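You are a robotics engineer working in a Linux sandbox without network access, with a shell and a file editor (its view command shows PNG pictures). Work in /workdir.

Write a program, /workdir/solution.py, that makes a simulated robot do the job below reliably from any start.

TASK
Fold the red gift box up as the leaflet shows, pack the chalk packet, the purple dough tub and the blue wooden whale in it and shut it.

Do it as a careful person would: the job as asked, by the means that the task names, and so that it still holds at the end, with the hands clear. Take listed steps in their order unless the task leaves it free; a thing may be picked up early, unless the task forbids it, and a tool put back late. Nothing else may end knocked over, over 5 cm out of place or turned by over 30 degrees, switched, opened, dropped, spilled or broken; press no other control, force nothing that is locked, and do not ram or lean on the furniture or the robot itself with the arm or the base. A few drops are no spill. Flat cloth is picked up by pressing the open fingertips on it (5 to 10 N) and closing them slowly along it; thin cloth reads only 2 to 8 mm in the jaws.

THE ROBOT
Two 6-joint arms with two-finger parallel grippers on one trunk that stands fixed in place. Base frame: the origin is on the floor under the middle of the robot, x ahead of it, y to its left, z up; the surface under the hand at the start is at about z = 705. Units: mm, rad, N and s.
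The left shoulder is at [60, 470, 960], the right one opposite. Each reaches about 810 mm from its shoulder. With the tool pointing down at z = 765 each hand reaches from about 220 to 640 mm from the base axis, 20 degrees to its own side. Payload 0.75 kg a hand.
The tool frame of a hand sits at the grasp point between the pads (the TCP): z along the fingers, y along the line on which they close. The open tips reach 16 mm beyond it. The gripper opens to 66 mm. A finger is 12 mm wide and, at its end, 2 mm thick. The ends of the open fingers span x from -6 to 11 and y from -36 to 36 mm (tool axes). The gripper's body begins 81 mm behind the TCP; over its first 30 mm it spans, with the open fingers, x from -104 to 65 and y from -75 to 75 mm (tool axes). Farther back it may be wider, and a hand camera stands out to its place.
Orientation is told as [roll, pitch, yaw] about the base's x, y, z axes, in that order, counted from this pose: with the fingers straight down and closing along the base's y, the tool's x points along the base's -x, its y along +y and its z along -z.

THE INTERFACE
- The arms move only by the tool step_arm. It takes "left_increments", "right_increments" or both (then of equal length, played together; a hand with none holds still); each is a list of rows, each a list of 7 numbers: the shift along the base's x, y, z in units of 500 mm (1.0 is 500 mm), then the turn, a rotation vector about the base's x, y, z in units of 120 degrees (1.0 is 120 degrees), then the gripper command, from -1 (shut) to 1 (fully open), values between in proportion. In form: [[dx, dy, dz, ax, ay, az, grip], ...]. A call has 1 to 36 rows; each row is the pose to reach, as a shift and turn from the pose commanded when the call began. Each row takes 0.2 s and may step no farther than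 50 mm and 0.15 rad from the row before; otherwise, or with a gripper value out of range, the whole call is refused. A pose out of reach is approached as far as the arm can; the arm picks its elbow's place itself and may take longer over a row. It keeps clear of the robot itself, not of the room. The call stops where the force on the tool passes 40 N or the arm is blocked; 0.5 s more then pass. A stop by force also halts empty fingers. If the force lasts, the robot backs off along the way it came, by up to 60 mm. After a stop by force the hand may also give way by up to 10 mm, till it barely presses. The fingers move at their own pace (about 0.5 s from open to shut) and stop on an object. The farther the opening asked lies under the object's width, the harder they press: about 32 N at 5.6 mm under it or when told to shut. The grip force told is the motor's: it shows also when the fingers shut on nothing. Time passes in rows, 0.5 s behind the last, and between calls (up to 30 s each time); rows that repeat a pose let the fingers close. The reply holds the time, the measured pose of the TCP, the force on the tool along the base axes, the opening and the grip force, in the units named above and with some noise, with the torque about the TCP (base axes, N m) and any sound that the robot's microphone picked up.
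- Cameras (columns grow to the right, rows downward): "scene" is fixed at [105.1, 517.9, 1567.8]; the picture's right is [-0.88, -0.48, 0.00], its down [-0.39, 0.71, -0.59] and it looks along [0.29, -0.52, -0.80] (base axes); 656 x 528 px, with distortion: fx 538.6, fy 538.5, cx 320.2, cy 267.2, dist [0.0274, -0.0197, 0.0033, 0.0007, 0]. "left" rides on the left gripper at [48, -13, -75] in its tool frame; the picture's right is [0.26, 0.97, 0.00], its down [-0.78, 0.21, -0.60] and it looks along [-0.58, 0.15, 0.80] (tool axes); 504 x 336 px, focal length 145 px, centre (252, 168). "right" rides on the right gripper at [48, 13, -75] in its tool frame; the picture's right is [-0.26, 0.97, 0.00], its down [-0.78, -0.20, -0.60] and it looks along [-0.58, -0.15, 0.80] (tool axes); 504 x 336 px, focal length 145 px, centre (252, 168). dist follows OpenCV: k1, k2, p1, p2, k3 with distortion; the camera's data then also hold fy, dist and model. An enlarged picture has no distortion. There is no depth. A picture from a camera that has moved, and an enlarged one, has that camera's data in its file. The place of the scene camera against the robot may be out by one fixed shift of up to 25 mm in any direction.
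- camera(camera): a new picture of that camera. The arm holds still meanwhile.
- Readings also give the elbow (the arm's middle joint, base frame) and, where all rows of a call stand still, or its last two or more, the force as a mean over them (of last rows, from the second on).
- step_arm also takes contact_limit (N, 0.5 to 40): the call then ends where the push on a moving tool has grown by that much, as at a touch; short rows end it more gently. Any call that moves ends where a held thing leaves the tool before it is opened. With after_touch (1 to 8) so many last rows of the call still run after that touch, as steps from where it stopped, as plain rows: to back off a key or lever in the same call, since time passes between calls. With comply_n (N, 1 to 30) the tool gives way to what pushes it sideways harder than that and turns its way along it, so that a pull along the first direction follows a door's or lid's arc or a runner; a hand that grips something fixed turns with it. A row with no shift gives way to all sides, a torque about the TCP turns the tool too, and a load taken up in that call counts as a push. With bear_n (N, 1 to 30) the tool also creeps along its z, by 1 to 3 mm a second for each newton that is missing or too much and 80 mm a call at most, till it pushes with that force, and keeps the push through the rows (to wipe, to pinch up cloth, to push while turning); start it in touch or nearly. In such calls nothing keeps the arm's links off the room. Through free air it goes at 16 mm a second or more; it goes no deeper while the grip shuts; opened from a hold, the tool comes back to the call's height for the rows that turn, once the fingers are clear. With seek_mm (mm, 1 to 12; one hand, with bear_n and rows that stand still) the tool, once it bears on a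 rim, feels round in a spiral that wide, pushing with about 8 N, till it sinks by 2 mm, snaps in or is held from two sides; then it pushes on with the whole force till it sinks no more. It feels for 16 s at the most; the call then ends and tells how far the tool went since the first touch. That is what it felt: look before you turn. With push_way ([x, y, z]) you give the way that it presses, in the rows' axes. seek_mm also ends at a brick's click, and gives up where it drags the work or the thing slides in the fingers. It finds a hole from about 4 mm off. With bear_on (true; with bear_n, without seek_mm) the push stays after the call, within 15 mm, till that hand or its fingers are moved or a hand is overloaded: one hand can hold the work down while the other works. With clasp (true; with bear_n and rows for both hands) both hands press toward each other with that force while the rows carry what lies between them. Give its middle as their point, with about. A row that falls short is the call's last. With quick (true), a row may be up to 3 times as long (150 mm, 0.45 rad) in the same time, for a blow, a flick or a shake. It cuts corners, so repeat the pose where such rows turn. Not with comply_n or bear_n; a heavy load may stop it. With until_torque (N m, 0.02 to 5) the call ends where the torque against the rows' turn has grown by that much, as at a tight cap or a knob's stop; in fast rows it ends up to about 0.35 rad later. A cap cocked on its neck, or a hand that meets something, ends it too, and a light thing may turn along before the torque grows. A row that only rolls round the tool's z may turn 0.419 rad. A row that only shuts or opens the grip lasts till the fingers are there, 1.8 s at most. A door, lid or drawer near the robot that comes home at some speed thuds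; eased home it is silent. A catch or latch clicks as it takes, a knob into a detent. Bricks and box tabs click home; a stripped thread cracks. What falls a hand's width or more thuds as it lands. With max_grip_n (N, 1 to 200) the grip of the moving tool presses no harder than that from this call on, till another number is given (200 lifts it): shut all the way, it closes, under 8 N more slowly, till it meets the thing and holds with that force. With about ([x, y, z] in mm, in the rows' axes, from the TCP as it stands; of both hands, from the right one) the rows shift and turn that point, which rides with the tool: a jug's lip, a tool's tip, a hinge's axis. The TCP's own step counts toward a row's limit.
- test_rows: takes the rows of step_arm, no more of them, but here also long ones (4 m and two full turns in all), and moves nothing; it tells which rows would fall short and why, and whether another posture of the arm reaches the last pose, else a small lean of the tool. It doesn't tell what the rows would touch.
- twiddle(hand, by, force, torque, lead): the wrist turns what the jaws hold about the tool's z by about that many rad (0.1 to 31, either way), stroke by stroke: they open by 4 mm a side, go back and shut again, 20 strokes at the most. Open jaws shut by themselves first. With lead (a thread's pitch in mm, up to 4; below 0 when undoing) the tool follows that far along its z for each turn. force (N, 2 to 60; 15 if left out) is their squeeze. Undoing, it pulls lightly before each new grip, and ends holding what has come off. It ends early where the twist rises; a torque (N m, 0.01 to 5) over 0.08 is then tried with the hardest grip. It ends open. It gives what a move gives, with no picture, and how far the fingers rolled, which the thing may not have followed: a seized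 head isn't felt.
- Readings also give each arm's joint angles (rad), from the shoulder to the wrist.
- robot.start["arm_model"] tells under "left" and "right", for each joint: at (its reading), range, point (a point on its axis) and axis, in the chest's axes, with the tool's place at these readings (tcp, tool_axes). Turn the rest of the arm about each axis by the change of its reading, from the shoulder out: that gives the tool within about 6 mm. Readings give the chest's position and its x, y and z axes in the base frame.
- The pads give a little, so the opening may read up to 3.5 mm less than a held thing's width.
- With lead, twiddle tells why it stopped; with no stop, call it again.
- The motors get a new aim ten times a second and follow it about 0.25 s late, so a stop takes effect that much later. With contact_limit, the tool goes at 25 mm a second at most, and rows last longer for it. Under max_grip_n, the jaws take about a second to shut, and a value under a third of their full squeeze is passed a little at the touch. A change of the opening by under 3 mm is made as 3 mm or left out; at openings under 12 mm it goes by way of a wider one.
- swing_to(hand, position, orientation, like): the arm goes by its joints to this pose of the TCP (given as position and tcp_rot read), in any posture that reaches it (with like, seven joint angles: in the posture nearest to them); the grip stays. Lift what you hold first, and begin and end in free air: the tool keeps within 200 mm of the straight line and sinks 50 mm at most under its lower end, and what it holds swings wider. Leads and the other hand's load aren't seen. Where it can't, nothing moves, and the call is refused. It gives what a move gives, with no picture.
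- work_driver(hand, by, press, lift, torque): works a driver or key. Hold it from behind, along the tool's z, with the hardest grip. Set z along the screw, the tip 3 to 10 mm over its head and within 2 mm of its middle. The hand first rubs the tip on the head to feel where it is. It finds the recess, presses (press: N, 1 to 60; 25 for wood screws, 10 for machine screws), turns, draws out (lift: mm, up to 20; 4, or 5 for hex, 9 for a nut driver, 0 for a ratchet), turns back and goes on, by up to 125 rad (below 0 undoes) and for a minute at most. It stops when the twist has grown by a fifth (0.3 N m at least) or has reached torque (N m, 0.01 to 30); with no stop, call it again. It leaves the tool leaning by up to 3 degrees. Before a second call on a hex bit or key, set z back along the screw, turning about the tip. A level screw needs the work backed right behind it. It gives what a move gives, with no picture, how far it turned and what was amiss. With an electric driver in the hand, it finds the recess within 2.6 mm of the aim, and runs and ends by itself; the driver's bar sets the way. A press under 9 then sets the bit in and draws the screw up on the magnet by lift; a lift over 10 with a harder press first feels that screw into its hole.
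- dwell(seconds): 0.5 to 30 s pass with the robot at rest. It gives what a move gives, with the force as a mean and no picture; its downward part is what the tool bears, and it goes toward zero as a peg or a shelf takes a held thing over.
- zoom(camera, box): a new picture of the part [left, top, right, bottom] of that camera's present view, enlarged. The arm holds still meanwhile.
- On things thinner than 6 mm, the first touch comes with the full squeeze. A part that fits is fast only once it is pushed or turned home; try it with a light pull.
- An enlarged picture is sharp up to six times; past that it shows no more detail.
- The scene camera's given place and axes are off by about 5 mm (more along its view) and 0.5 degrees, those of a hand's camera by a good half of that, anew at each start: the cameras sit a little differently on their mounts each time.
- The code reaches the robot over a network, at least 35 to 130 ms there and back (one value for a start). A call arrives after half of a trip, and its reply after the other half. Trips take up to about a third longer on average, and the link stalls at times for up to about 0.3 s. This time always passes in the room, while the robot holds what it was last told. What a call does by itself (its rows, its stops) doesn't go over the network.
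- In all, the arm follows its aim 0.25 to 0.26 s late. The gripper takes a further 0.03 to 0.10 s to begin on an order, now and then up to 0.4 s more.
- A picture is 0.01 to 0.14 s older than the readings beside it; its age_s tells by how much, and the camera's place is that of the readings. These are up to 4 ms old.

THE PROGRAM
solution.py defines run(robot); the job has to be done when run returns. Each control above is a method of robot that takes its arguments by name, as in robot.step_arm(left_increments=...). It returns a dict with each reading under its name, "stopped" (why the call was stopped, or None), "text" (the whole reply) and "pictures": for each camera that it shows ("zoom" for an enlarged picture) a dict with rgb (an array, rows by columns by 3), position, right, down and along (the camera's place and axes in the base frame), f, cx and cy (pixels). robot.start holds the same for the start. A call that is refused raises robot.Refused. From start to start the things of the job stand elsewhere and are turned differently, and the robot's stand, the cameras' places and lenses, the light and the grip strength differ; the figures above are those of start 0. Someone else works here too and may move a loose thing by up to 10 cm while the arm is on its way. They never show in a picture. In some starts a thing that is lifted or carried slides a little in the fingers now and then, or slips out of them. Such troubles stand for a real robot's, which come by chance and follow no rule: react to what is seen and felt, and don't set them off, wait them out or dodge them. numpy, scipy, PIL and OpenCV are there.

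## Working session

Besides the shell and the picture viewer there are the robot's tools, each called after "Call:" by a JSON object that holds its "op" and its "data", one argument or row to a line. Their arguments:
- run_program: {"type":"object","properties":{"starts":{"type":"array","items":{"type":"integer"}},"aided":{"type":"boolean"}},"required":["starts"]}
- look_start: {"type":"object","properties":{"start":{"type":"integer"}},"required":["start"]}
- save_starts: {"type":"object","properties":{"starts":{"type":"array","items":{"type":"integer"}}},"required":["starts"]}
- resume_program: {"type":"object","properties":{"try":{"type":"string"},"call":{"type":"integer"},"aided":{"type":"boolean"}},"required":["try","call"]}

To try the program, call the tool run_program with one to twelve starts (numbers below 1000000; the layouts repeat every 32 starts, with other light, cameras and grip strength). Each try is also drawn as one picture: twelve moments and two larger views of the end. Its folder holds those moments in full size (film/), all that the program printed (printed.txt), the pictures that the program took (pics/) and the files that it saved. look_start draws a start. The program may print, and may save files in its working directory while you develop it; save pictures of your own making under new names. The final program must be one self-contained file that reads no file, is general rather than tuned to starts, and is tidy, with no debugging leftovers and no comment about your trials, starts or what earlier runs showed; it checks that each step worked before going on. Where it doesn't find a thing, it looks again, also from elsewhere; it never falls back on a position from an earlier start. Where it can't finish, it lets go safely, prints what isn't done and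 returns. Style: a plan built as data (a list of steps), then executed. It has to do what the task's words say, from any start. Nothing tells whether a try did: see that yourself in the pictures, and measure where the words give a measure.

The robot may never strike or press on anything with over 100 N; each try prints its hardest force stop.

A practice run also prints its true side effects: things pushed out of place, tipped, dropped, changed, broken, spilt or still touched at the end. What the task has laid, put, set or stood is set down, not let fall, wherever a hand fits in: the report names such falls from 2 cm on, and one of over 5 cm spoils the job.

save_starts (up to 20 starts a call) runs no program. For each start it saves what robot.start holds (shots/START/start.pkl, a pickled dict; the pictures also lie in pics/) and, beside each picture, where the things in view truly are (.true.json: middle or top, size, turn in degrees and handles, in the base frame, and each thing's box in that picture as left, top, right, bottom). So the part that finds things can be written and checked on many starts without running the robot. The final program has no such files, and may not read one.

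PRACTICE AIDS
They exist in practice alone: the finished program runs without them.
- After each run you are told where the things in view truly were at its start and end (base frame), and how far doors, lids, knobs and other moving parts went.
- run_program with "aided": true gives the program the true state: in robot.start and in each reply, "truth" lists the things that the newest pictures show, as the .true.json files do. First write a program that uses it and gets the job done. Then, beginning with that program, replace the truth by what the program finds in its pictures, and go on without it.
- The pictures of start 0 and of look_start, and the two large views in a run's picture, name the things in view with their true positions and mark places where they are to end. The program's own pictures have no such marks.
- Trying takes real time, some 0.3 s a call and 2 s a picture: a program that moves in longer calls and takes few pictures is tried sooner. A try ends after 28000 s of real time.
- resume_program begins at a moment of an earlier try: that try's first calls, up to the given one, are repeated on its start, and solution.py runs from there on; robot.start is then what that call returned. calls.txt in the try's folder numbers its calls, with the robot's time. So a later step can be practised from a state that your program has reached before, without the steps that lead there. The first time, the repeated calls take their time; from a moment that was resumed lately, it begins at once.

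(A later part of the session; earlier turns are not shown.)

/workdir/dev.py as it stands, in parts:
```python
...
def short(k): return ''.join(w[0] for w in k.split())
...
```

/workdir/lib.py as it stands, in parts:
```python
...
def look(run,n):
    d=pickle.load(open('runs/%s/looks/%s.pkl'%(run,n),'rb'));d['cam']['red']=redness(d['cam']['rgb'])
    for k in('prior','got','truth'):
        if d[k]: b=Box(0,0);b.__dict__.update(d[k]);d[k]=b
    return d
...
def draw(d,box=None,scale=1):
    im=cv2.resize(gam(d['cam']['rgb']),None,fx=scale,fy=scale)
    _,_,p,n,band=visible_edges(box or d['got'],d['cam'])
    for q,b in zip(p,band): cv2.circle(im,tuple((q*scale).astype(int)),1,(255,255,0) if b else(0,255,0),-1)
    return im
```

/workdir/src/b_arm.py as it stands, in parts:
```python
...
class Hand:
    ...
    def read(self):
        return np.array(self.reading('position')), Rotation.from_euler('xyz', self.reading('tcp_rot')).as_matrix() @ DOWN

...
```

Call:
{"op": "run_program", "data": {
  "starts": [18,2,31,14,28,23],
  "aided": true
}}

```text
start 18: the program ran to its end; ended at 2284 s after 1056 calls; force stops 0; side effects: none; picture: runs/149_start18/film.png
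truly, at the start (base frame, mm): red gift box middle [308.0, 161.0, 706.0], turned -148.0 degrees; chalk packet middle [402.0, -308.0, 720.0], turned -103.0 degrees; red gift box inside top [309.0, 159.0, 708.0], turned -148.0 degrees; purple dough tub middle [317.0, -291.0, 725.0], turned -108.0 degrees; blue wooden whale middle [242.0, -250.0, 720.0], turned -116.0 degrees; red gift box back wall middle [361.0, 74.0, 706.0], turned to -0.0 degrees (shut 90.0, open 0.0); tray of presents middle [320.0, -281.0, 712.0], turned -108.0 degrees; red gift box right back ear middle [261.0, 13.0, 706.0], turned to 0.0 degrees (shut 90.0, open 0.0); red gift box lid middle [412.0, -9.0, 706.0], turned to 0.0 degrees (shut 90.0, open 0.0); red gift box left back ear middle [461.0, 136.0, 706.0], turned to 0.0 degrees (shut 90.0, open 0.0); red gift box right side middle [208.0, 100.0, 706.0], turned to 0.0 degrees (shut 90.0, open 0.0); red gift box right lid wing middle [323.0, -67.0, 706.0], turned to 0.0 degrees (shut 90.0, open 0.0); red gift box left side middle [408.0, 222.0, 706.0], turned to 0.0 degrees (shut 90.0, open 0.0); red gift box left lid wing middle [505.0, 44.0, 706.0], turned to 0.0 degrees (shut 90.0, open 0.0); red gift box front wall middle [254.0, 248.0, 706.0], turned to -0.0 degrees (shut 90.0, open 0.0); red gift box lid flap middle [461.0, -88.0, 706.0], turned to 0.0 degrees (shut 90.0, open 0.0)
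truly, at the end (base frame, mm): red gift box middle [357.0, 169.0, 706.0], turned -20.0 degrees; red gift box inside top [358.0, 171.0, 708.0], turned -20.0 degrees; glockenspiel mallet middle [462.0, -520.0, 713.0], turned -90.0 degrees; toy glockenspiel middle [550.0, -520.0, 718.0], turned -90.0 degrees; red gift box left back ear middle [323.0, 260.0, 732.0], turned to 89.5 degrees (shut 90.0, open 0.0); tray of presents middle [320.0, -281.0, 712.0], turned -108.0 degrees; red gift box back wall middle [384.0, 242.0, 732.0], turned to 87.7 degrees (shut 90.0, open 0.0); sponge middle [485.0, -735.0, 721.0]; green hexagon block middle [558.0, -349.0, 724.0], turned -39.0 degrees; red gift box left lid wing middle [278.0, 203.0, 735.0], turned to 93.6 degrees (shut 90.0, open 0.0); red gift box left side middle [271.0, 201.0, 732.0], turned to 90.0 degrees (shut 90.0, open 0.0); red gift box right back ear middle [442.0, 217.0, 732.0], turned to 89.5 degrees (shut 90.0, open 0.0); red gift box lid middle [360.0, 176.0, 754.0], turned to 94.9 degrees (shut 90.0, open 0.0); yellow triangle block middle [585.0, -293.0, 724.0], turned -56.0 degrees
truly, parts that move: red gift box back wall turns from 90 (shut) to 0 (open) degrees: -0 at the start, -0.7 to 90.5 on the way, 87.7 at the end; red gift box right back ear turns from 90 (shut) to 0 (open) degrees: 0 at the start, -39 to 150.6 on the way, 89.5 at the end; red gift box lid turns from 90 (shut) to 0 (open) degrees: 0 at the start, -0.3 to 94.9 on the way, 94.9 at the end; red gift box left back ear turns from 90 (shut) to 0 (open) degrees: 0 at the start, -27.9 to 152.2 on the way, 89.5 at the end; red gift box right side turns from 90 (shut) to 0 (open) degrees: 0 at the start, 0 to 150.7 on the way, 89.7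 at the end; red gift box right lid wing turns from 90 (shut) to 0 (open) degrees: 0 at the start, 0 to 159.5 on the way, 95.1 at the end; red gift box left side turns from 90 (shut) to 0 (open) degrees: 0 at the start, 0 to 146.7 on the way, 90 at the end; red gift box left lid wing turns from 90 (shut) to 0 (open) degrees: 0 at the start, 0 to 156.7 on the way, 93.6 at the end

start 2: the program ran to its end; ended at 2432 s after 1053 calls; force stops 1, the hardest at 40 N; side effects: none; picture: runs/149_start2/film.png
truly, at the start (base frame, mm): red gift box middle [489.0, 360.0, 706.0], turned 161.0 degrees; chalk packet middle [572.0, -105.0, 720.0], turned -92.0 degrees; red gift box inside top [488.0, 358.0, 708.0], turned 161.0 degrees; purple dough tub middle [486.0, -104.0, 725.0], turned -97.0 degrees; blue wooden whale middle [405.0, -79.0, 720.0], turned -105.0 degrees; red gift box right lid wing middle [323.0, 202.0, 706.0], turned to 0.0 degrees (shut 90.0, open 0.0); red gift box lid middle [425.0, 171.0, 706.0], turned to -0.0 degrees (shut 90.0, open 0.0); red gift box right back ear middle [345.0, 301.0, 706.0], turned to 0.0 degrees (shut 90.0, open 0.0); red gift box back wall middle [456.0, 263.0, 706.0], turned to -0.0 degrees (shut 90.0, open 0.0); tray of presents middle [487.0, -94.0, 712.0], turned -97.0 degrees; red gift box lid flap middle [395.0, 84.0, 706.0], turned to 0.0 degrees (shut 90.0, open 0.0); red gift box right side middle [378.0, 398.0, 706.0], turned to 0.0 degrees (shut 90.0, open 0.0); red gift box left lid wing middle [525.0, 134.0, 706.0], turned to 0.0 degrees (shut 90.0, open 0.0); red gift box left back ear middle [567.0, 226.0, 706.0], turned to 0.0 degrees (shut 90.0, open 0.0); red gift box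 left side middle [600.0, 323.0, 706.0], turned to 0.0 degrees (shut 90.0, open 0.0); red gift box right front ear middle [411.0, 495.0, 706.0], turned to -0.0 degrees (shut 90.0, open 0.0)
truly, at the end (base frame, mm): red gift box middle [449.0, 132.0, 706.0], turned -3.0 degrees; chalk packet middle [414.0, 131.0, 718.0], turned -92.0 degrees; red gift box inside top [449.0, 133.0, 708.0], turned -3.0 degrees; purple dough tub middle [485.0, 166.0, 723.0], turned -68.0 degrees; blue wooden whale middle [486.0, 110.0, 718.0], turned 177.0 degrees; red gift box left back ear middle [390.0, 208.0, 731.0], turned to 90.0 degrees (shut 90.0, open 0.0); red gift box back wall middle [453.0, 209.0, 732.0], turned to 87.6 degrees (shut 90.0, open 0.0); glockenspiel mallet middle [612.0, -370.0, 713.0], turned -90.0 degrees; sponge middle [635.0, -585.0, 721.0]
truly, parts that move: red gift box right lid wing turns from 90 (shut) to 0 (open) degrees: 0 at the start, 0 to 159.1 on the way, 95.1 at the end; red gift box lid turns from 90 (shut) to 0 (open) degrees: -0 at the start, -0.3 to 93.5 on the way, 93.5 at the end; red gift box right back ear turns from 90 (shut) to 0 (open) degrees: 0 at the start, -40.9 to 149.2 on the way, 90.1 at the end; red gift box back wall turns from 90 (shut) to 0 (open) degrees: -0 at the start, -1.2 to 90.5 on the way, 87.6 at the end; red gift box lid flap turns from 90 (shut) to 0 (open) degrees: 0 at the start, 0 to 131.7 on the way, 86.2 at the end; red gift box right side turns from 90 (shut) to 0 (open) degrees: 0 at the start, 0 to 151.2 on the way, 89.6 at the end; red gift box left lid wing turns from 90 (shut) to 0 (open) degrees: 0 at the start, 0 to 159.5 on the way, 95.2 at the end; red gift box left back ear turns from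 90 (shut) to 0 (open) degrees: 0 at the start, -25.7 to 158.3 on the way, 90 at the end

start 31: the program ran to its end; ended at 2243 s after 1002 calls; force stops 0; side effects: none; picture: runs/149_start31/film.png
truly, at the start (base frame, mm): red gift box middle [483.0, 209.0, 706.0], turned 161.0 degrees; chalk packet middle [576.0, -220.0, 720.0], turned -85.0 degrees; red gift box inside top [483.0, 207.0, 708.0], turned 161.0 degrees; purple dough tub middle [490.0, -230.0, 725.0], turned -90.0 degrees; blue wooden whale middle [407.0, -215.0, 720.0], turned -98.0 degrees; red gift box right back ear middle [340.0, 150.0, 706.0], turned to 0.0 degrees (shut 90.0, open 0.0); red gift box right side middle [372.0, 247.0, 706.0], turned to 0.0 degrees (shut 90.0, open 0.0); red gift box back wall middle [450.0, 112.0, 706.0], turned to -0.0 degrees (shut 90.0, open 0.0); red gift box right lid wing middle [317.0, 51.0, 706.0], turned to 0.0 degrees (shut 90.0, open 0.0); red gift box lid middle [419.0, 20.0, 706.0], turned to -0.0 degrees (shut 90.0, open 0.0); red gift box right front ear middle [405.0, 344.0, 706.0], turned to -0.0 degrees (shut 90.0, open 0.0); red gift box front wall middle [516.0, 306.0, 706.0], turned to -0.0 degrees (shut 90.0, open 0.0); red gift box lid flap middle [389.0, -67.0, 706.0], turned to 0.0 degrees (shut 90.0, open 0.0); red gift box left back ear middle [561.0, 75.0, 706.0], turned to 0.0 degrees (shut 90.0, open 0.0); red gift box wall top middle [525.0, 333.0, 706.0], turned to -0.0 degrees (shut 90.0, open 0.0); red gift box left side middle [594.0, 171.0, 706.0], turned to 0.0 degrees (shut 90.0, open 0.0)
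truly, at the end (base frame, mm): red gift box middle [462.0, 144.0, 706.0], turned -6.0 degrees; chalk packet middle [431.0, 154.0, 718.0], turned -95.0 degrees; red gift box inside top [462.0, 146.0, 708.0], turned -6.0 degrees; glockenspiel mallet middle [612.0, -470.0, 713.0], turned -90.0 degrees; red gift box left back ear middle [407.0, 224.0, 732.0], turned to 89.5 degrees (shut 90.0, open 0.0); red gift box back wall middle [470.0, 221.0, 732.0], turned to 89.1 degrees (shut 90.0, open 0.0)
truly, parts that move: red gift box right back ear turns from 90 (shut) to 0 (open) degrees: 0 at the start, -27.8 to 147.5 on the way, 89.5 at the end; red gift box right side turns from 90 (shut) to 0 (open) degrees: 0 at the start, 0 to 147.9 on the way, 89.6 at the end; red gift box back wall turns from 90 (shut) to 0 (open) degrees: -0 at the start, -1.2 to 90.5 on the way, 89.1 at the end; red gift box right lid wing turns from 90 (shut) to 0 (open) degrees: 0 at the start, 0 to 160.9 on the way, 96.2 at the end; red gift box lid turns from 90 (shut) to 0 (open) degrees: -0 at the start, -0.4 to 93.4 on the way, 93.4 at the end; red gift box right front ear turns from 90 (shut) to 0 (open) degrees: -0 at the start, -27.8 to 129.6 on the way, 89.6 at the end; red gift box front wall turns from 90 (shut) to 0 (open) degrees: -0 at the start, -0.3 to 90.4 on the way, 89.5 at the end; red gift box lid flap turns from 90 (shut) to 0 (open) degrees: 0 at the start, 0 to 128.1 on the way, 86.5 at the end

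start 14: the program ran to its end; ended at 3164 s after 1265 calls; force stops 0; side effects: none; picture: runs/149_start14/film.png
truly, at the start (base frame, mm): red gift box middle [320.0, 302.0, 706.0], turned -171.0 degrees; chalk packet middle [424.0, -116.0, 720.0], turned -79.0 degrees; red gift box inside top [320.0, 300.0, 708.0], turned -171.0 degrees; purple dough tub middle [339.0, -135.0, 725.0], turned -84.0 degrees; blue wooden whale middle [255.0, -128.0, 720.0], turned -92.0 degrees; red gift box lid flap middle [364.0, 13.0, 706.0], turned to 0.0 degrees (shut 90.0, open 0.0); tray of presents middle [338.0, -125.0, 712.0], turned -84.0 degrees; red gift box left side middle [436.0, 319.0, 706.0], turned to 0.0 degrees (shut 90.0, open 0.0); red gift box front wall middle [304.0, 403.0, 706.0], turned to -0.0 degrees (shut 90.0, open 0.0); red gift box lid middle [350.0, 105.0, 706.0], turned to 0.0 degrees (shut 90.0, open 0.0); red gift box back wall middle [335.0, 201.0, 706.0], turned to -0.0 degrees (shut 90.0, open 0.0); red gift box wall top middle [300.0, 431.0, 706.0], turned to -0.0 degrees (shut 90.0, open 0.0); red gift box right lid wing middle [245.0, 86.0, 706.0], turned to 0.0 degrees (shut 90.0, open 0.0); red gift box left front ear middle [420.0, 421.0, 706.0], turned to -0.0 degrees (shut 90.0, open 0.0); red gift box left back ear middle [451.0, 219.0, 706.0], turned to 0.0 degrees (shut 90.0, open 0.0); red gift box right side middle [204.0, 284.0, 706.0], turned to 0.0 degrees (shut 90.0, open 0.0)
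truly, at the end (base frame, mm): red gift box middle [331.0, 188.0, 706.0], turned -5.0 degrees; chalk packet middle [293.0, 192.0, 718.0], turned -94.0 degrees; red gift box inside top [331.0, 190.0, 708.0], turned -5.0 degrees; purple dough tub middle [365.0, 229.0, 723.0], turned 180.0 degrees; blue wooden whale middle [355.0, 168.0, 718.0], turned 176.0 degrees; sponge middle [485.0, -585.0, 721.0]; glockenspiel mallet middle [462.0, -370.0, 713.0], turned -90.0 degrees; red gift box back wall middle [337.0, 266.0, 732.0], turned to 87.7 degrees (shut 90.0, open 0.0); red gift box left back ear middle [274.0, 266.0, 732.0], turned to 90.4 degrees (shut 90.0, open 0.0); red gift box right back ear middle [400.0, 256.0, 732.0], turned to 90.5 degrees (shut 90.0, open 0.0); gift box leaflet middle [649.0, 386.0, 838.0], turned -84.0 degrees; toy glockenspiel middle [550.0, -370.0, 718.0], turned -90.0 degrees; red gift box lid middle [331.0, 195.0, 756.0], turned to 93.8 degrees (shut 90.0, open 0.0); red gift box left lid wing middle [246.0, 200.0, 736.0], turned to 96.4 degrees (shut 90.0, open 0.0); red gift box left side middle [239.0, 196.0, 732.0], turned to 89.6 degrees (shut 90.0, open 0.0); red gift box right side middle [422.0, 180.0, 732.0], turned to 89.6 degrees (shut 90.0, open 0.0)
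truly, parts that move: red gift box lid flap turns from 90 (shut) to 0 (open) degrees: 0 at the start, 0 to 127.1 on the way, 86 at the end; red gift box left side turns from 90 (shut) to 0 (open) degrees: 0 at the start, 0 to 146.6 on the way, 89.6 at the end; red gift box front wall turns from 90 (shut) to 0 (open) degrees: -0 at the start, -0.3 to 90.5 on the way, 89.4 at the end; red gift box lid turns from 90 (shut) to 0 (open) degrees: 0 at the start, -0.3 to 93.8 on the way, 93.8 at the end; red gift box back wall turns from 90 (shut) to 0 (open) degrees: -0 at the start, -0.4 to 90.6 on the way, 87.7 at the end; red gift box wall top turns from 90 (shut) to 0 (open) degrees: -0 at the start, -0 to 107.9 on the way, 91.5 at the end; red gift box right lid wing turns from 90 (shut) to 0 (open) degrees: 0 at the start, 0 to 161.6 on the way, 96.6 at the end; red gift box left front ear turns from 90 (shut) to 0 (open) degrees: -0 at the start, -27.9 to 127.8 on the way, 89.6 at the end

start 28: the program ran to its end; ended at 1970 s after 962 calls; force stops 0; side effects: none; picture: runs/149_start28/film.png
truly, at the start (base frame, mm): red gift box middle [315.0, 407.0, 706.0], turned -150.0 degrees; chalk packet middle [425.0, -67.0, 720.0], turned -87.0 degrees; red gift box inside top [316.0, 406.0, 708.0], turned -150.0 degrees; purple dough tub middle [338.0, -74.0, 725.0], turned -92.0 degrees; blue wooden whale middle [256.0, -56.0, 720.0], turned -100.0 degrees; tray of presents middle [339.0, -64.0, 712.0], turned -92.0 degrees; red gift box back wall middle [366.0, 318.0, 706.0], turned to -0.0 degrees (shut 90.0, open 0.0); red gift box right lid wing middle [324.0, 179.0, 706.0], turned to 0.0 degrees (shut 90.0, open 0.0); blue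 cylinder block middle [558.0, -43.0, 724.0], turned -73.0 degrees; red gift box lid flap middle [460.0, 154.0, 706.0], turned to 0.0 degrees (shut 90.0, open 0.0); blue stacking ring middle [535.0, 80.0, 714.0], turned -90.0 degrees; red gift box right side middle [214.0, 349.0, 706.0], turned to 0.0 degrees (shut 90.0, open 0.0); red gift box left side middle [417.0, 465.0, 706.0], turned to 0.0 degrees (shut 90.0, open 0.0); red gift box right back ear middle [264.0, 261.0, 706.0], turned to 0.0 degrees (shut 90.0, open 0.0); red gift box front wall middle [265.0, 496.0, 706.0], turned to -0.0 degrees (shut 90.0, open 0.0); red gift box left back ear middle [468.0, 377.0, 706.0], turned to 0.0 degrees (shut 90.0, open 0.0)
truly, at the end (base frame, mm): red gift box middle [317.0, 451.0, 707.0], turned 179.0 degrees; chalk packet middle [425.0, -67.0, 720.0], turned -87.0 degrees; red gift box inside top [317.0, 449.0, 708.0], turned 179.0 degrees; purple dough tub middle [338.0, -74.0, 725.0], turned -92.0 degrees; blue wooden whale middle [256.0, -56.0, 720.0], turned -100.0 degrees; red gift box left front ear middle [384.0, 526.0, 735.0], turned to 83.5 degrees (shut 90.0, open 0.0); red gift box right front ear middle [248.0, 536.0, 738.0], turned to 68.4 degrees (shut 90.0, open 0.0); red gift box left side middle [411.0, 449.0, 732.0], turned to 83.6 degrees (shut 90.0, open 0.0); red gift box inner wall middle [319.0, 551.0, 714.0], turned to 76.3 degrees (shut 90.0, open 0.0); red gift box wall top middle [320.0, 577.0, 715.0], turned to 107.2 degrees (shut 90.0, open 0.0); red gift box front wall middle [320.0, 553.0, 709.0], turned to 5.8 degrees (shut 90.0, open 0.0); red gift box right side middle [219.0, 453.0, 731.0], turned to 75.6 degrees (shut 90.0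, open 0.0); red gift box left back ear middle [382.0, 367.0, 735.0], turned to 71.4 degrees (shut 90.0, open 0.0); red gift box right back ear middle [244.0, 374.0, 738.0], turned to 78.9 degrees (shut 90.0, open 0.0); sponge middle [485.0, -535.0, 721.0]; red gift box back wall middle [315.0, 349.0, 707.0], turned to -0.2 degrees (shut 90.0, open 0.0)
truly, parts that move: red gift box back wall turns from 90 (shut) to 0 (open) degrees: -0 at the start, -0.7 to 0.5 on the way, -0.2 at the end; red gift box right lid wing turns from 90 (shut) to 0 (open) degrees: 0 at the start, 0 to 0.6 on the way, 0.4 at the end; red gift box lid flap turns from 90 (shut) to 0 (open) degrees: 0 at the start, 0 to 0.2 on the way, 0.2 at the end; red gift box right side turns from 90 (shut) to 0 (open) degrees: 0 at the start, 0 to 151.6 on the way, 75.6 at the end; red gift box left side turns from 90 (shut) to 0 (open) degrees: 0 at the start, 0 to 152.9 on the way, 83.6 at the end; red gift box right back ear turns from 90 (shut) to 0 (open) degrees: 0 at the start, -42.8 to 145.5 on the way, 78.9 at the end; red gift box front wall turns from 90 (shut) to 0 (open) degrees: -0 at the start, -0.2 to 53.3 on the way, 5.8 at the end; red gift box left back ear turns from 90 (shut) to 0 (open) degrees: 0 at the start, -48.1 to 131.9 on the way, 71.4 at the end

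start 23: the program ran to its end; ended at 2230 s after 934 calls; force stops 0; side effects: none; picture: runs/149_start23/film.png
truly, at the start (base frame, mm): red gift box middle [340.0, 249.0, 706.0], turned 6.0 degrees; chalk packet middle [470.0, -84.0, 720.0], turned -84.0 degrees; red gift box inside top [340.0, 250.0, 708.0], turned 6.0 degrees; purple dough tub middle [384.0, -95.0, 725.0], turned -89.0 degrees; blue wooden whale middle [301.0, -81.0, 720.0], turned -97.0 degrees; tray of presents middle [384.0, -85.0, 712.0], turned -89.0 degrees; blue cylinder block middle [608.0, -93.0, 724.0], turned -73.0 degrees; green hexagon block middle [608.0, -199.0, 724.0], turned -39.0 degrees; yellow triangle block middle [635.0, -143.0, 724.0], turned -56.0 degrees; red gift box inner wall middle [355.0, 90.0, 706.0], turned to -0.0 degrees (shut 90.0, open 0.0); red gift box front wall middle [350.0, 147.0, 706.0], turned to -0.0 degrees (shut 90.0, open 0.0); red cube block middle [630.0, -40.0, 721.0], turned -90.0 degrees; red gift box right side middle [457.0, 260.0, 706.0], turned to 0.0 degrees (shut 90.0, open 0.0); blue stacking ring middle [585.0, 30.0, 714.0], turned -90.0 degrees; red gift box wall top middle [353.0, 118.0, 706.0], turned to -0.0 degrees (shut 90.0, open 0.0); red gift box back wall middle [330.0, 350.0, 706.0], turned to -0.0 degrees (shut 90.0, open 0.0)
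truly, at the end (base frame, mm): red gift box middle [366.0, 193.0, 706.0], turned -23.0 degrees; chalk packet middle [335.0, 202.0, 718.0], turned -112.0 degrees; red gift box inside top [367.0, 194.0, 708.0], turned -23.0 degrees; sponge middle [535.0, -585.0, 721.0]; red gift box left back ear middle [337.0, 284.0, 731.0], turned to 91.3 degrees (shut 90.0, open 0.0); glockenspiel mallet middle [512.0, -370.0, 713.0], turned -90.0 degrees; red gift box back wall middle [397.0, 264.0, 732.0], turned to 87.8 degrees (shut 90.0, open 0.0); red gift box left lid wing middle [290.0, 230.0, 735.0], turned to 95.2 degrees (shut 90.0, open 0.0); red gift box left side middle [283.0, 228.0, 732.0], turned to 91.4 degrees (shut 90.0, open 0.0); red gift box lid middle [369.0, 199.0, 754.0], turned to 94.7 degrees (shut 90.0, open 0.0); dial middle [535.0, -760.0, 753.0], turned to 0.0 degrees (shut 0.0, open 355.0); red gift box right back ear middle [453.0, 236.0, 732.0], turned to 89.5 degrees (shut 90.0, open 0.0); toy glockenspiel middle [600.0, -370.0, 718.0], turned -90.0 degrees; kitchen timer middle [535.0, -760.0, 722.0], turned -100.0 degrees; gift box leaflet middle [694.0, 383.0, 838.0], turned -86.0 degrees; right birch drawer middle [381.0, -599.0, 591.0], slid to 0.0 (shut 0.0, open 304.0)
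truly, parts that move: red gift box inner wall turns from 90 (shut) to 0 (open) degrees: -0 at the start, -0 to 109.4 on the way, 86.1 at the end; red gift box front wall turns from 90 (shut) to 0 (open) degrees: -0 at the start, -0.3 to 90.5 on the way, 89.5 at the end; red gift box right side turns from 90 (shut) to 0 (open) degrees: 0 at the start, 0 to 154.2 on the way, 90.1 at the end; red gift box wall top turns from 90 (shut) to 0 (open) degrees: -0 at the start, -0 to 113 on the way, 93.1 at the end; red gift box back wall turns from 90 (shut) to 0 (open) degrees: -0 at the start, -1.1 to 90.5 on the way, 87.8 at the end; red gift box left side turns from 90 (shut) to 0 (open) degrees: -0 at the start, -0 to 152.5 on the way, 91.4 at the end; red gift box right front ear turns from 90 (shut) to 0 (open) degrees: -0 at the start, -50.1 to 131.4 on the way, 89.6 at the end; red gift box left front ear turns from 90 (shut) to 0 (open) degrees: -0 at the start, -45.5 to 145 on the way, 89.6 at the end
```

```bash
cd /workdir; ./brief.sh 149 | sed 's/{off [^}]*} //g; s/{told 0[^}]*} //g; s/ ~//g; s/\[[0-9]* .\.the left wrist[^]]*\]\] //g' | cut -c1-330
```

```text
#### 149_start14
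0@70 ls: >337,324,-172 . |e0.9 25/26 21/26 >343,317,-171 . |e0.9 77/81 |e0.6 83/87 >343,316,-171 . |e1.1 84/88 |e1.1 84/88 |e1.1 84/88 |e1.1 84/88 |e1.1 84/88 |e1.0 84/88
1@231 rs: >389,613,146 . |e1.1 23/25 . |e1.1 37/40 . |e1.0 81/84 |e1.1 85/88 |e1.1 85/88 |e1.1 86/88 |e1.1 86/88 |e1.1 86/88 |e1.1 86/88
2@372 lfe: >339,611,179 . >340,613,179 . >339,593,180 . >339,595,180 . |e1.6 82/69
3@440 rfe: >376,324,524 . |e1.0 77/76
4@467 lbe: |e2.3 72/72
5@483 rbe: >359,368,200 . |e1.2 78/79
6@510 iw: |e1.6 17/19 |e1.4 36/33
7@546 wt: |e1.4 {pk 69,44 g5 r17} wt=39/35 |e1.5 {pk 97,19 g2 r22} wt=55/56 |e1.4 {pk 103,17 g3 r25} wt=57/58 |e0.8 {pk 108,33 g2 r47} wt=58/60
8@615 fw: |e1.6 22/17 |e1.8 37/35 |e2.0 43/47
9@665 ls: |e1.4 82/86 |e1.6 82/87
10@694 rs: >395,321,171 . |e1.2 85/88
11@722 rtfwo: |e0.6 {told 2 0.89 iw=44 lbe=70 ls=87 rbe=77 rfe=86 rs=88 wt=62 @403,315,707 y172 t0} fw=52/?,wt=65/62,iw=68/44 |e0.6 [778 ['heard: click, click']] . |e0.6 wt=85/92,iw=95/87
12@795 llw: >360,398,186 . |e1.0 24/30 28/30 |e1.1 90/94 |e1.1 93/97
13@861 rlw: >393,477,-174 . |e1.1 31/34 . |e1.0 98/97
14@906 lf: |e1.3 32/32 |e1.3 70/70
15@937 lbe: |e1.1 95/97
16@951 rbe: |e3.4 98/98
17@965 bw: >345,393,174 . >344,395,174 . |e0.7 [1002 ['the left wrist leant on something, up to 4 N']] [1003 ['the left wrist leant on something, up to 6 N']] [1004 ['the left wrist leant on something, up to 6 N']] 46/44
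18@1016 ptcp: >351,177,340 . |e2.2 f right lean 0 roll 0 f . |e2.2 f left lean 0 roll 0 f .
19@1094 ptpdt: |e2.5 f right lean 0 roll 0 f . |e2.5 f left lean -18 roll 0 f .
20@1156 ptbww: |e2.5 f right lean -0 roll -8 f . |e2.5 f left lean 0 roll 0 f .
21@1221 stl: >326,185,-4 . |e1.5 {inspect 1264 0.97 0.85 0.78 0.15 0.14 0.41 0.42 True bw=88 fw=89 iw=88 lbe=90 lfe=90 llw=96 ls=90 l=94 lf=86 rfe=90 wt=92 @331,188,706 y-5 t0}
1264 end {bw=88 fw=89 iw=88 lbe=90 lfe=90 llw=96 ls=90 l=94 lf=86 rfe=90 wt=92 @331,188,706 y-5 t0}
#### 149_start18
0@71 ls: >354,185,181 REJS0.18 . |e0.9 25/23 20/23 |e0.7 42/52 45/52 |e0.5 89/88 .
1@144 rs: >401,445,149 . |e1.1 20/26 . |e1.1 49/53 . |e1.1 90/90
2@209 lfe: >356,490,163 . |e1.6 72/74 REJS0.56
3@239 rfe: |e1.1 80/79
4@255 lbe: |e2.0 73/73
5@269 rbe: >365,208,194 . |e1.1 77/78
6@298 iw: |e1.7 17/18 |e1.6 31/32 |e1.6 44/45
7@347 wt: |e2.5 {pk 47,64 g5 r16} wt=30/28 |e2.5 {pk 95,22 g3 r20} wt=51/50 |e2.6 {pk 92,30 g3 r24} wt=54/53 |e0.8 {pk 109,35 g3 r47} wt=55/58
8@421 fw: |e1.5 26/23 |e1.4 41/41
9@461 ls: |e1.8 90/87
10@478 rs: >401,203,177 . |e1.6 89/90
11@506 rtfwo: |e1.7 [529 ['heard: click, click']] . |e1.7 wt=85/93,iw=95/87
12@546 llw: >366,324,177 {ROOM the hand has missed the wall} {MISHAP 553 the hand has missed the wall} . >366,325,177 . |e1.1 44/3 13/3 |e1.1 30/27 24/27 |e1.1 95/94
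13@627 rlw: >363,449,192 . |e1.1 28/32 . |e1.1 97/96
14@672 lf: |e1.8 30/30 |e1.8 70/70
15@703 lbe: |e2.2 93/91
16@718 rbe: |e3.3 91/90
17@734 bw: >330,359,177 . |e1.3 [758 ['the left wrist leant on something, up to 13 N']] [759 ['the left wrist leant on something, up to 13 N']] [760 ['the left wrist leant on something, up to 12 N']] 45/44
18@772 ptcp: >359,166,342 . |e2.4 f right lean 0 roll 0 f . |e2.4 f left lean 0 roll 0 f .
19@849 ptpdt: |e2.5 f right lean 0 roll 0 f . |e2.5 f left lean 0 roll 0 f .
20@913 ptbww: |e2.4 f right lean 35 roll -8 f . |e2.4 f left lean 0 roll 0 {MISHAP 965 the hand has missed the blue wooden whale} . |e2.4 f left lean 0 roll 0 {MISHAP 990 the blue wooden whale has not come along} . |e2.4 f- f left lean 0 roll 0 f .
21@1027 stl: |e1.3 {inspect 1055 0.99 0.84 0.82 0.25 0.26 0.61 0.49 True bw=88 fw=90 iw=87 lbe=90 lfe=90 llw=94 ls=90 l=95 lf=85 rbe=90 wt=92 @357,169,706 y-20 t0}
1055 end {bw=88 fw=90 iw=87 lbe=90 lfe=90 llw=94 ls=90 l=95 lf=85 rbe=90 wt=92 @357,169,706 y-20 t0}
#### 149_start2
0@70 ls: >467,488,161 . |e1.0 24/26 22/26 |e0.9 39/43 . |e0.9 85/86 |e1.1 88/87
1@158 rs: >474,499,510 . |e1.0 26/27 . |e0.9 80/83 |e0.9 90/90
2@227 lfe: |e1.1 84/73
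3@242 rfe: |e2.3 77/77
4@259 lbe: |e1.8 73/74
5@273 rbe: |e2.4 81/81
6@289 iw: |e1.3 16/18 |e1.3 25/29 |e1.3 36/40
7@345 wt: |e1.5 {pk 49,62 g5 r17} wt=22/25 |e1.4 {pk 80,36 g4 r19} wt=45/42 |e1.4 {pk 93,24 g3 r20} wt=53/50 |e0.8 {pk 111,34 g3 r48} wt=-1/14,iw=37/26 |e0.8 {pk 112,33 g3 r47} wt=58/62
8@446 fw: |e2.1 20/17 |e2.0 34/34 |e2.0 46/47
9@497 ls: |e1.5 87/87
10@513 rs: |e2.3 90/90
11@529 rtfwo: >515,336,503 wt=45/55,iw=37/28 |e0.7 {miss 5} [567 row 2 40 N] {told 2 0.80 iw=54 lbe=72 lfe=86 ls=88 rbe=79 rfe=87 rs=90 wt=63 @520,333,707 y143 t0} fw=54/?,wt=64/63,iw=68/54 |e0.6 {miss 5} [600 ['heard: click, click']] . |e0.6 wt=85/94,iw=95/86
12@619 llw: >599,443,488 . |e1.1 30/32 34/32 |e1.1 97/96
13@666 rlw: |e1.0 29/34 . |e0.9 97/96
14@697 lf: |e1.3 34/35 |e1.2 71/72
15@725 lbe: |e1.5 96/95
16@739 rbe: |e2.0 88/88
17@753 bw: >447,341,161 . |e0.7 [779 ['the left wrist leant on something, up to 5 N']] [780 ['the left wrist leant on something, up to 4 N']] [781 ['the left wrist leant on something, up to 4 N']] 47/45
18@793 ptcp: >529,247,431 . |e1.5 f right lean 35 roll -8 f . |e1.5 f left lean 0 roll 0 f .
19@876 ptpdt: |e1.5 f right lean 35 roll 0 f . |e1.5 f left lean 0 roll 0 f .
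20@941 ptbww: |e1.4 f right lean 0 roll 0 f . |e1.4 f left lean 18 roll 0 f .
21@1005 stl: >444,126,357 . |e1.0 {inspect 1052 0.98 0.86 0.79 0.17 0.25 0.73 0.42 True bw=88 fw=90 iw=87 lbe=90 lfe=90 llw=95 ls=91 l=94 lf=86 rfe=90 wt=92 @449,132,706 y-3 t0}
1052 end {bw=88 fw=90 iw=87 lbe=90 lfe=90 llw=95 ls=91 l=94 lf=86 rfe=90 wt=92 @449,132,706 y-3 t0}
#### 149_start23
0@71 rs: |e1.1 23/27 22/27 |e0.9 47/52 . |e0.8 92/91
1@124 ls: >409,250,4 . |e1.0 25/27 . |e0.9 84/84 |e1.0 90/91
2@190 rfe: >399,253,8 . |e1.5 85/72
3@222 lfe: |e2.3 80/80
4@238 rbe: |e1.9 74/73
5@256 lbe: |e1.8 78/78
6@272 iw: |e1.3 21/19 |e1.3 34/33 |e1.3 42/41
7@327 wt: |e1.6 {pk 52,61 g5 r19} wt=27/28 |e1.7 {pk 89,27 g3 r19} wt=49/49 |e1.7 {pk 108,18 g12 r20} wt=49/57,iw=42/34 |e0.8 {pk 113,32 g3 r48} wt=55/61,iw=42/37
8@403 fw: |e2.1 28/23 |e1.9 44/44
9@443 rs: |e1.8 93/92
10@458 ls: |e1.1 92/92
11@474 rtfwo: >377,328,159 iw=37/32 |e0.7 {miss 4} [510 ['heard: click, click']] . |e0.6 wt=85/93,iw=95/86
12@527 rlw: >372,454,189 . |e1.1 34/35 . |e1.1 99/98
13@572 llw: |e1.1 28/35 31/35 |e1.1 92/96
14@603 lf: |e2.1 32/33 |e2.1 69/70
15@630 rbe: |e2.7 86/86
16@645 lbe: |e3.2 98/97
17@662 bw: >359,386,173 . |e0.6 [687 ['the left wrist leant on something, up to 9 N']] [688 ['the left wrist leant on something, up to 9 N']] [689 ['the left wrist leant on something, up to 10 N']] 46/44
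18@701 ptcp: >361,209,353 {ROOM the hand has missed the wall} {MISHAP 707 the hand has missed the wall} . >360,189,338 . |e2.5 f right lean 18 roll 0 f . |e2.6 f left lean 0 roll 0 f- {MISHAP 776 the chalk packet is not where it was} . |e2.6 f left lean 0 roll 8 f .
19@811 ptpdt: |e2.6 f right lean 18 roll 0 f . |e2.6 f left lean 0 roll 0 f .
20@874 ptbww: |e2.6 f left lean 18 roll 0 f .
21@904 stl: |e1.1 {inspect 933 0.93 0.84 0.80 0.78 0.75 0.26 0.17 True bw=88 fw=90 iw=86 lbe=91 lfe=90 llw=95 ls=91 l=95 lf=85 rfe=90 wt=93 @366,193,706 y-23 t0}
933 end {bw=88 fw=90 iw=86 lbe=91 lfe=90 llw=95 ls=91 l=95 lf=85 rfe=90 wt=93 @366,193,706 y-23 t0}
#### 149_start28
0@60 ls: >336,392,195 . |e0.8 30/26 22/26 >322,408,-153 . |e0.6 78/82 . >356,422,193 . |e1.1 92/91
1@156 rs: >395,616,148 . |e1.1 23/26 . |e0.9 53/56 . |e1.1 85/88 |e1.1 91/91
2@235 lfe: >327,608,179 . |e1.8 74/72
3@265 rfe: >379,384,169 . |e1.4 69/69
4@294 lbe: |e1.8 73/74
5@313 rbe: |e1.1 80/81
6@327 iw: >352,548,159 [336 ["left hand out of reach, approached as far as the arm can: row 1 ] . >348,541,156 . |e1.6 14/18 |e1.7 28/31 |e1.7 41/46
7@414 wt: |e1.8 {pk 46,66 g5 r16} REJS0.77 wt=21/? . |e1.8 {pk 88,28 g3 r19} wt=51/46 |e1.7 {pk 113,18 g16 r18} wt=56/55 |e0.8 {pk 112,33 g3 r48} wt=56/58
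8@497 fw: |e1.8 REJS0.75 42/? 42/24
9@524 ls:
10@524 rs: >398,598,169 . |e0.6 89/88
11@555 rtfwo: >382,410,168 . |e0.5 {miss 5} {told 2 0.87 lbe=72 ls=87 rbe=80 rfe=69 rs=87 @388,425,707 y167 t0} fw=56/?,wt=62/?,iw=68/46 >389,411,167 iw=68/46 |e0.5 {miss 5} {told 2 0.83 lbe=72 ls=87 rbe=80 rs=86 @393,440,707 y166 t0} fw=55/?,wt=64/?,iw=68/46 >393,407,166 iw=68/46 |e0.3 {miss 5} {told 2 0.84 lbe=72 ls=87 rbe=79 
#### 149_start31
0@71 ls: >474,565,160 . >475,570,507 . |e1.0 32/26 21/26 |e1.1 31/39 31/39 |e1.1 86/86
1@163 rs: |e1.0 25/27 . |e0.9 84/83 |e0.8 89/88
2@221 lfe: >484,594,367 . |e2.4 82/80
3@252 rfe: |e1.6 83/70
4@266 lbe: |e1.5 77/76
5@280 rbe: |e1.3 71/71
6@294 iw: |e1.6 19/18 |e1.5 33/32 |e1.5 43/39
7@349 wt: |e2.1 {pk 61,49 g5 r14} wt=29/30 |e2.2 {pk 95,19 g3 r18} wt=49/52 |e2.3 {pk 95,23 g3 r21} wt=48/54,iw=42/36 |e0.8 {pk 110,35 g4 r47} wt=56/61,iw=42/37
8@424 fw: |e1.4 26/22 |e1.4 36/34 |e1.4 49/48
9@477 ls: |e2.1 86/86
10@491 rs: |e0.6 89/87
11@509 rtfwo: >474,285,159 wt=45/54 |e1.3 {miss 6} [550 ['heard: click, click']] . |e1.3 wt=85/95,iw=95/84
12@567 llw: >585,594,504 . |e1.1 28/32 34/32 |e1.1 98/96
13@616 rlw: |e1.1 30/34 . |e1.1 98/97
14@649 lf: |e1.4 34/34 |e1.3 69/70
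15@680 lbe: |e0.8 95/94
16@698 rbe: |e2.1 88/88
17@712 bw: >446,305,173 . |e1.2 45/44
18@750 ptcp: >451,130,353 . |e2.1 f right lean 18 roll 0 f . |e2.1 f left lean -18 roll 0 f .
19@842 ptpdt: |e1.6 f right lean 0 roll 0 f . |e1.6 f left lean -18 roll 0 f .
20@911 ptbww: |e1.3 f right lean 18 roll -0 f . |e1.3 f left lean -18 roll 0 f .
21@972 stl: |e1.1 {inspect 1001 0.96 0.85 0.76 0.16 0.25 0.30 0.43 True bw=89 fw=90 iw=86 lbe=90 lfe=90 llw=96 ls=90 l=93 lf=86 rbe=90 wt=93 @462,144,706 y-6 t0}
1001 end {bw=89 fw=90 iw=86 lbe=90 lfe=90 llw=96 ls=90 l=93 lf=86 rbe=90 wt=93 @462,144,706 y-6 t0}
```

```bash
cd /workdir; sed -n '/mark 497/,/mark 524/p' runs/149_start28/log.txt | cut -c1-170; sed -n '/mark 555/,$p' runs/149_start28/log.txt | sed 's/st tips \[[^]]*\]//; s/  */ /g' | cut -c1-150 | head -24; cat > t.py <<'E'
exec(open('lib.py').read())
import glob
ims=[]
for n in sorted(glob.glob('runs/149_start28/looks/5[0-2]*.pkl')):
    d=look('149_start28',n.split('/')[-1][:-4]);print(n,d['kind'],d['cam']['rgb'].shape,{short(k):round(v) for k,v in d['got'].bends.items() if abs(v)>1})
    ims.append(cv2.resize(draw(d),(672,448)))
cv2.imwrite('v.png',np.vstack([np.hstack(ims[i:i+2]) for i in (0,2)]) if len(ims)>3 else np.hstack(ims))
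E
python3 t.py
```

```text
== mark 497 8 fold the front wall t1092
 try 1 ease 1.8 1.0 55.0
  l 500 0.74  336,515/153 [-2  4 -1] 
  off e-3 0.97
  S 518 0.75 REJECT 336,515/153 [ 2 10 -1] fw=23/24 wt=45/66 ls=74/80 
  S 521 0.88  335,514/153 [1 8 3] fw=42/? 
  S 524 0.81  337,517/153 [ 2 12  2] fw=42/24 wt=45/66 
== mark 524 9 fold the left side t1148
== mark 555 11 roll the front wall over the ears and click it home t1196
 move [382. 570. 168.] [382. 410. 168.] 9
 l 558 0.86 387,568/168 [ 1 4 -1] fw=32/10 wt=45/65 
 S 570 0.92 382,410/168 [ 0 5 -2] 
 try (1, 255, 50) ease 0.5
 miss 5
 l 582 0.85 383,411/168 [ 2 6 -1] fw=32/11 wt=45/65 
 587 in -31.3 27.9 r4 gap 66.0 sq 0 F [2. 8. 2.] fw=22 wt=87 iw=37 lfe=82 rfe=79 @381,401,707 t0 
 588 in -49.2 81.8 r-34 gap 66.0 sq 0 F [-1. 7. 5.] fw=33 wt=90 iw=35 lfe=92 rfe=90 @381,390,706 t0 
 589 in -21.6 23.1 r8 gap 25.7 sq 1 F [-1. 0. 3.] fw=9 wt=91 iw=62 lfe=89 rfe=89 @380,388,707 t0 
 590 in -21.4 22.9 r8 gap 25.7 sq 0 F [-2. 0. 4.] fw=8 wt=91 iw=63 lfe=88 rfe=88 @380,387,707 t0 
 591 in -16.3 23.9 r6 gap 14.9 sq 16 F [-1. 0. 4.] fw=1 wt=90 iw=63 lfe=84 rfe=84 @379,383,708 t1 
 592 in -12.0 29.9 r3 gap 12.4 sq 18 F [-2. 0. 5.] fw=1 wt=82 iw=62 lfe=80 rfe=80 @380,383,708 t1 
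 593 in -11.1 31.1 r1 gap 12.1 sq 18 F [-3. 1. 5.] fw=1 wt=80 iw=62 lfe=78 rfe=78 @380,383,708 t1 
 594 in -14.7 26.6 r-0 gap 13.3 sq 21 F [-4. -2. 15.] fw=1 wt=75 iw=76 lfe=82 rfe=82 @380,383,708 t1 
 call 595 step_arm row 24 the held thing left the tool; C=M 
 595 in -5.4 14.1 r0 gap 0.0 sq 25 F [-1. -1. 1.] fw=5 wt=97 iw=80 lfe=91 rfe=91 @378,400,707 t0 STOP
 596 in -4.9 14.2 r-0 gap 0.0 sq 26 F [-2. -0. 2.] fw=5 wt=97 iw=80 lfe=92 rfe=92 @379,400,707 t0 
 597 in -5.0 9.2 r0 gap 0.0 sq 26 F [-0. -1. 4.] fw=6 wt=103 iw=79 lfe=93 rfe=93 @379,400,707 t0 
 598 in -4.3 7.0 r0 gap 0.0 sq 26 F [-9. 0. 25.] fw=0 wt=105 iw=79 lfe=92 rfe=92 @380,400,707 t0 
 599 in -39.4 7.4 r0 gap 65.4 sq 0 F [-0. -1. 3.] fw=1 wt=105 iw=79 lfe=92 rfe=92 @388,429,707 t0 
 told 2 0.87 lbe=72 ls=87 rbe=80 rfe=69 rs=87 @388,425,707 y167 t0
 S 609 0.91 388,431/166 [1 6 2] fw=56/? wt=62/? iw=68/46 rs=86/87 rfe=77/69 ls=89/87 lfe=75/? 
 move [389. 431. 167.] [389. 411. 167.] 2
runs/149_start28/looks/500.pkl l (336, 504, 3) {'wt': 57, 'iw': 43, 'rs': 81, 'rfe': 69, 'rbe': 83, 'ls': 74, 'lfe': 72, 'lbe': 73}
runs/149_start28/looks/518.pkl S (336, 504, 3) {'fw': 23, 'wt': 45, 'iw': 37, 'rs': 81, 'rfe': 69, 'rbe': 83, 'ls': 74, 'lfe': 72, 'lbe': 73}
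runs/149_start28/looks/521.pkl S (336, 504, 3) {'fw': 42, 'wt': 45, 'iw': 37, 'rs': 82, 'rfe': 67, 'rbe': 81, 'ls': 81, 'lfe': 70, 'lbe': 71}
runs/149_start28/looks/524.pkl S (336, 504, 3) {'fw': 42, 'wt': 45, 'iw': 37, 'rs': 82, 'rfe': 67, 'rbe': 81, 'ls': 85, 'lfe': 70, 'lbe': 71}
runs/149_start28/looks/527.pkl l (336, 504, 3) {'fw': 41, 'wt': 45, 'iw': 37, 'rs': 82, 'rfe': 67, 'rbe': 81, 'ls': 81, 'lfe': 72, 'lbe': 71}
```

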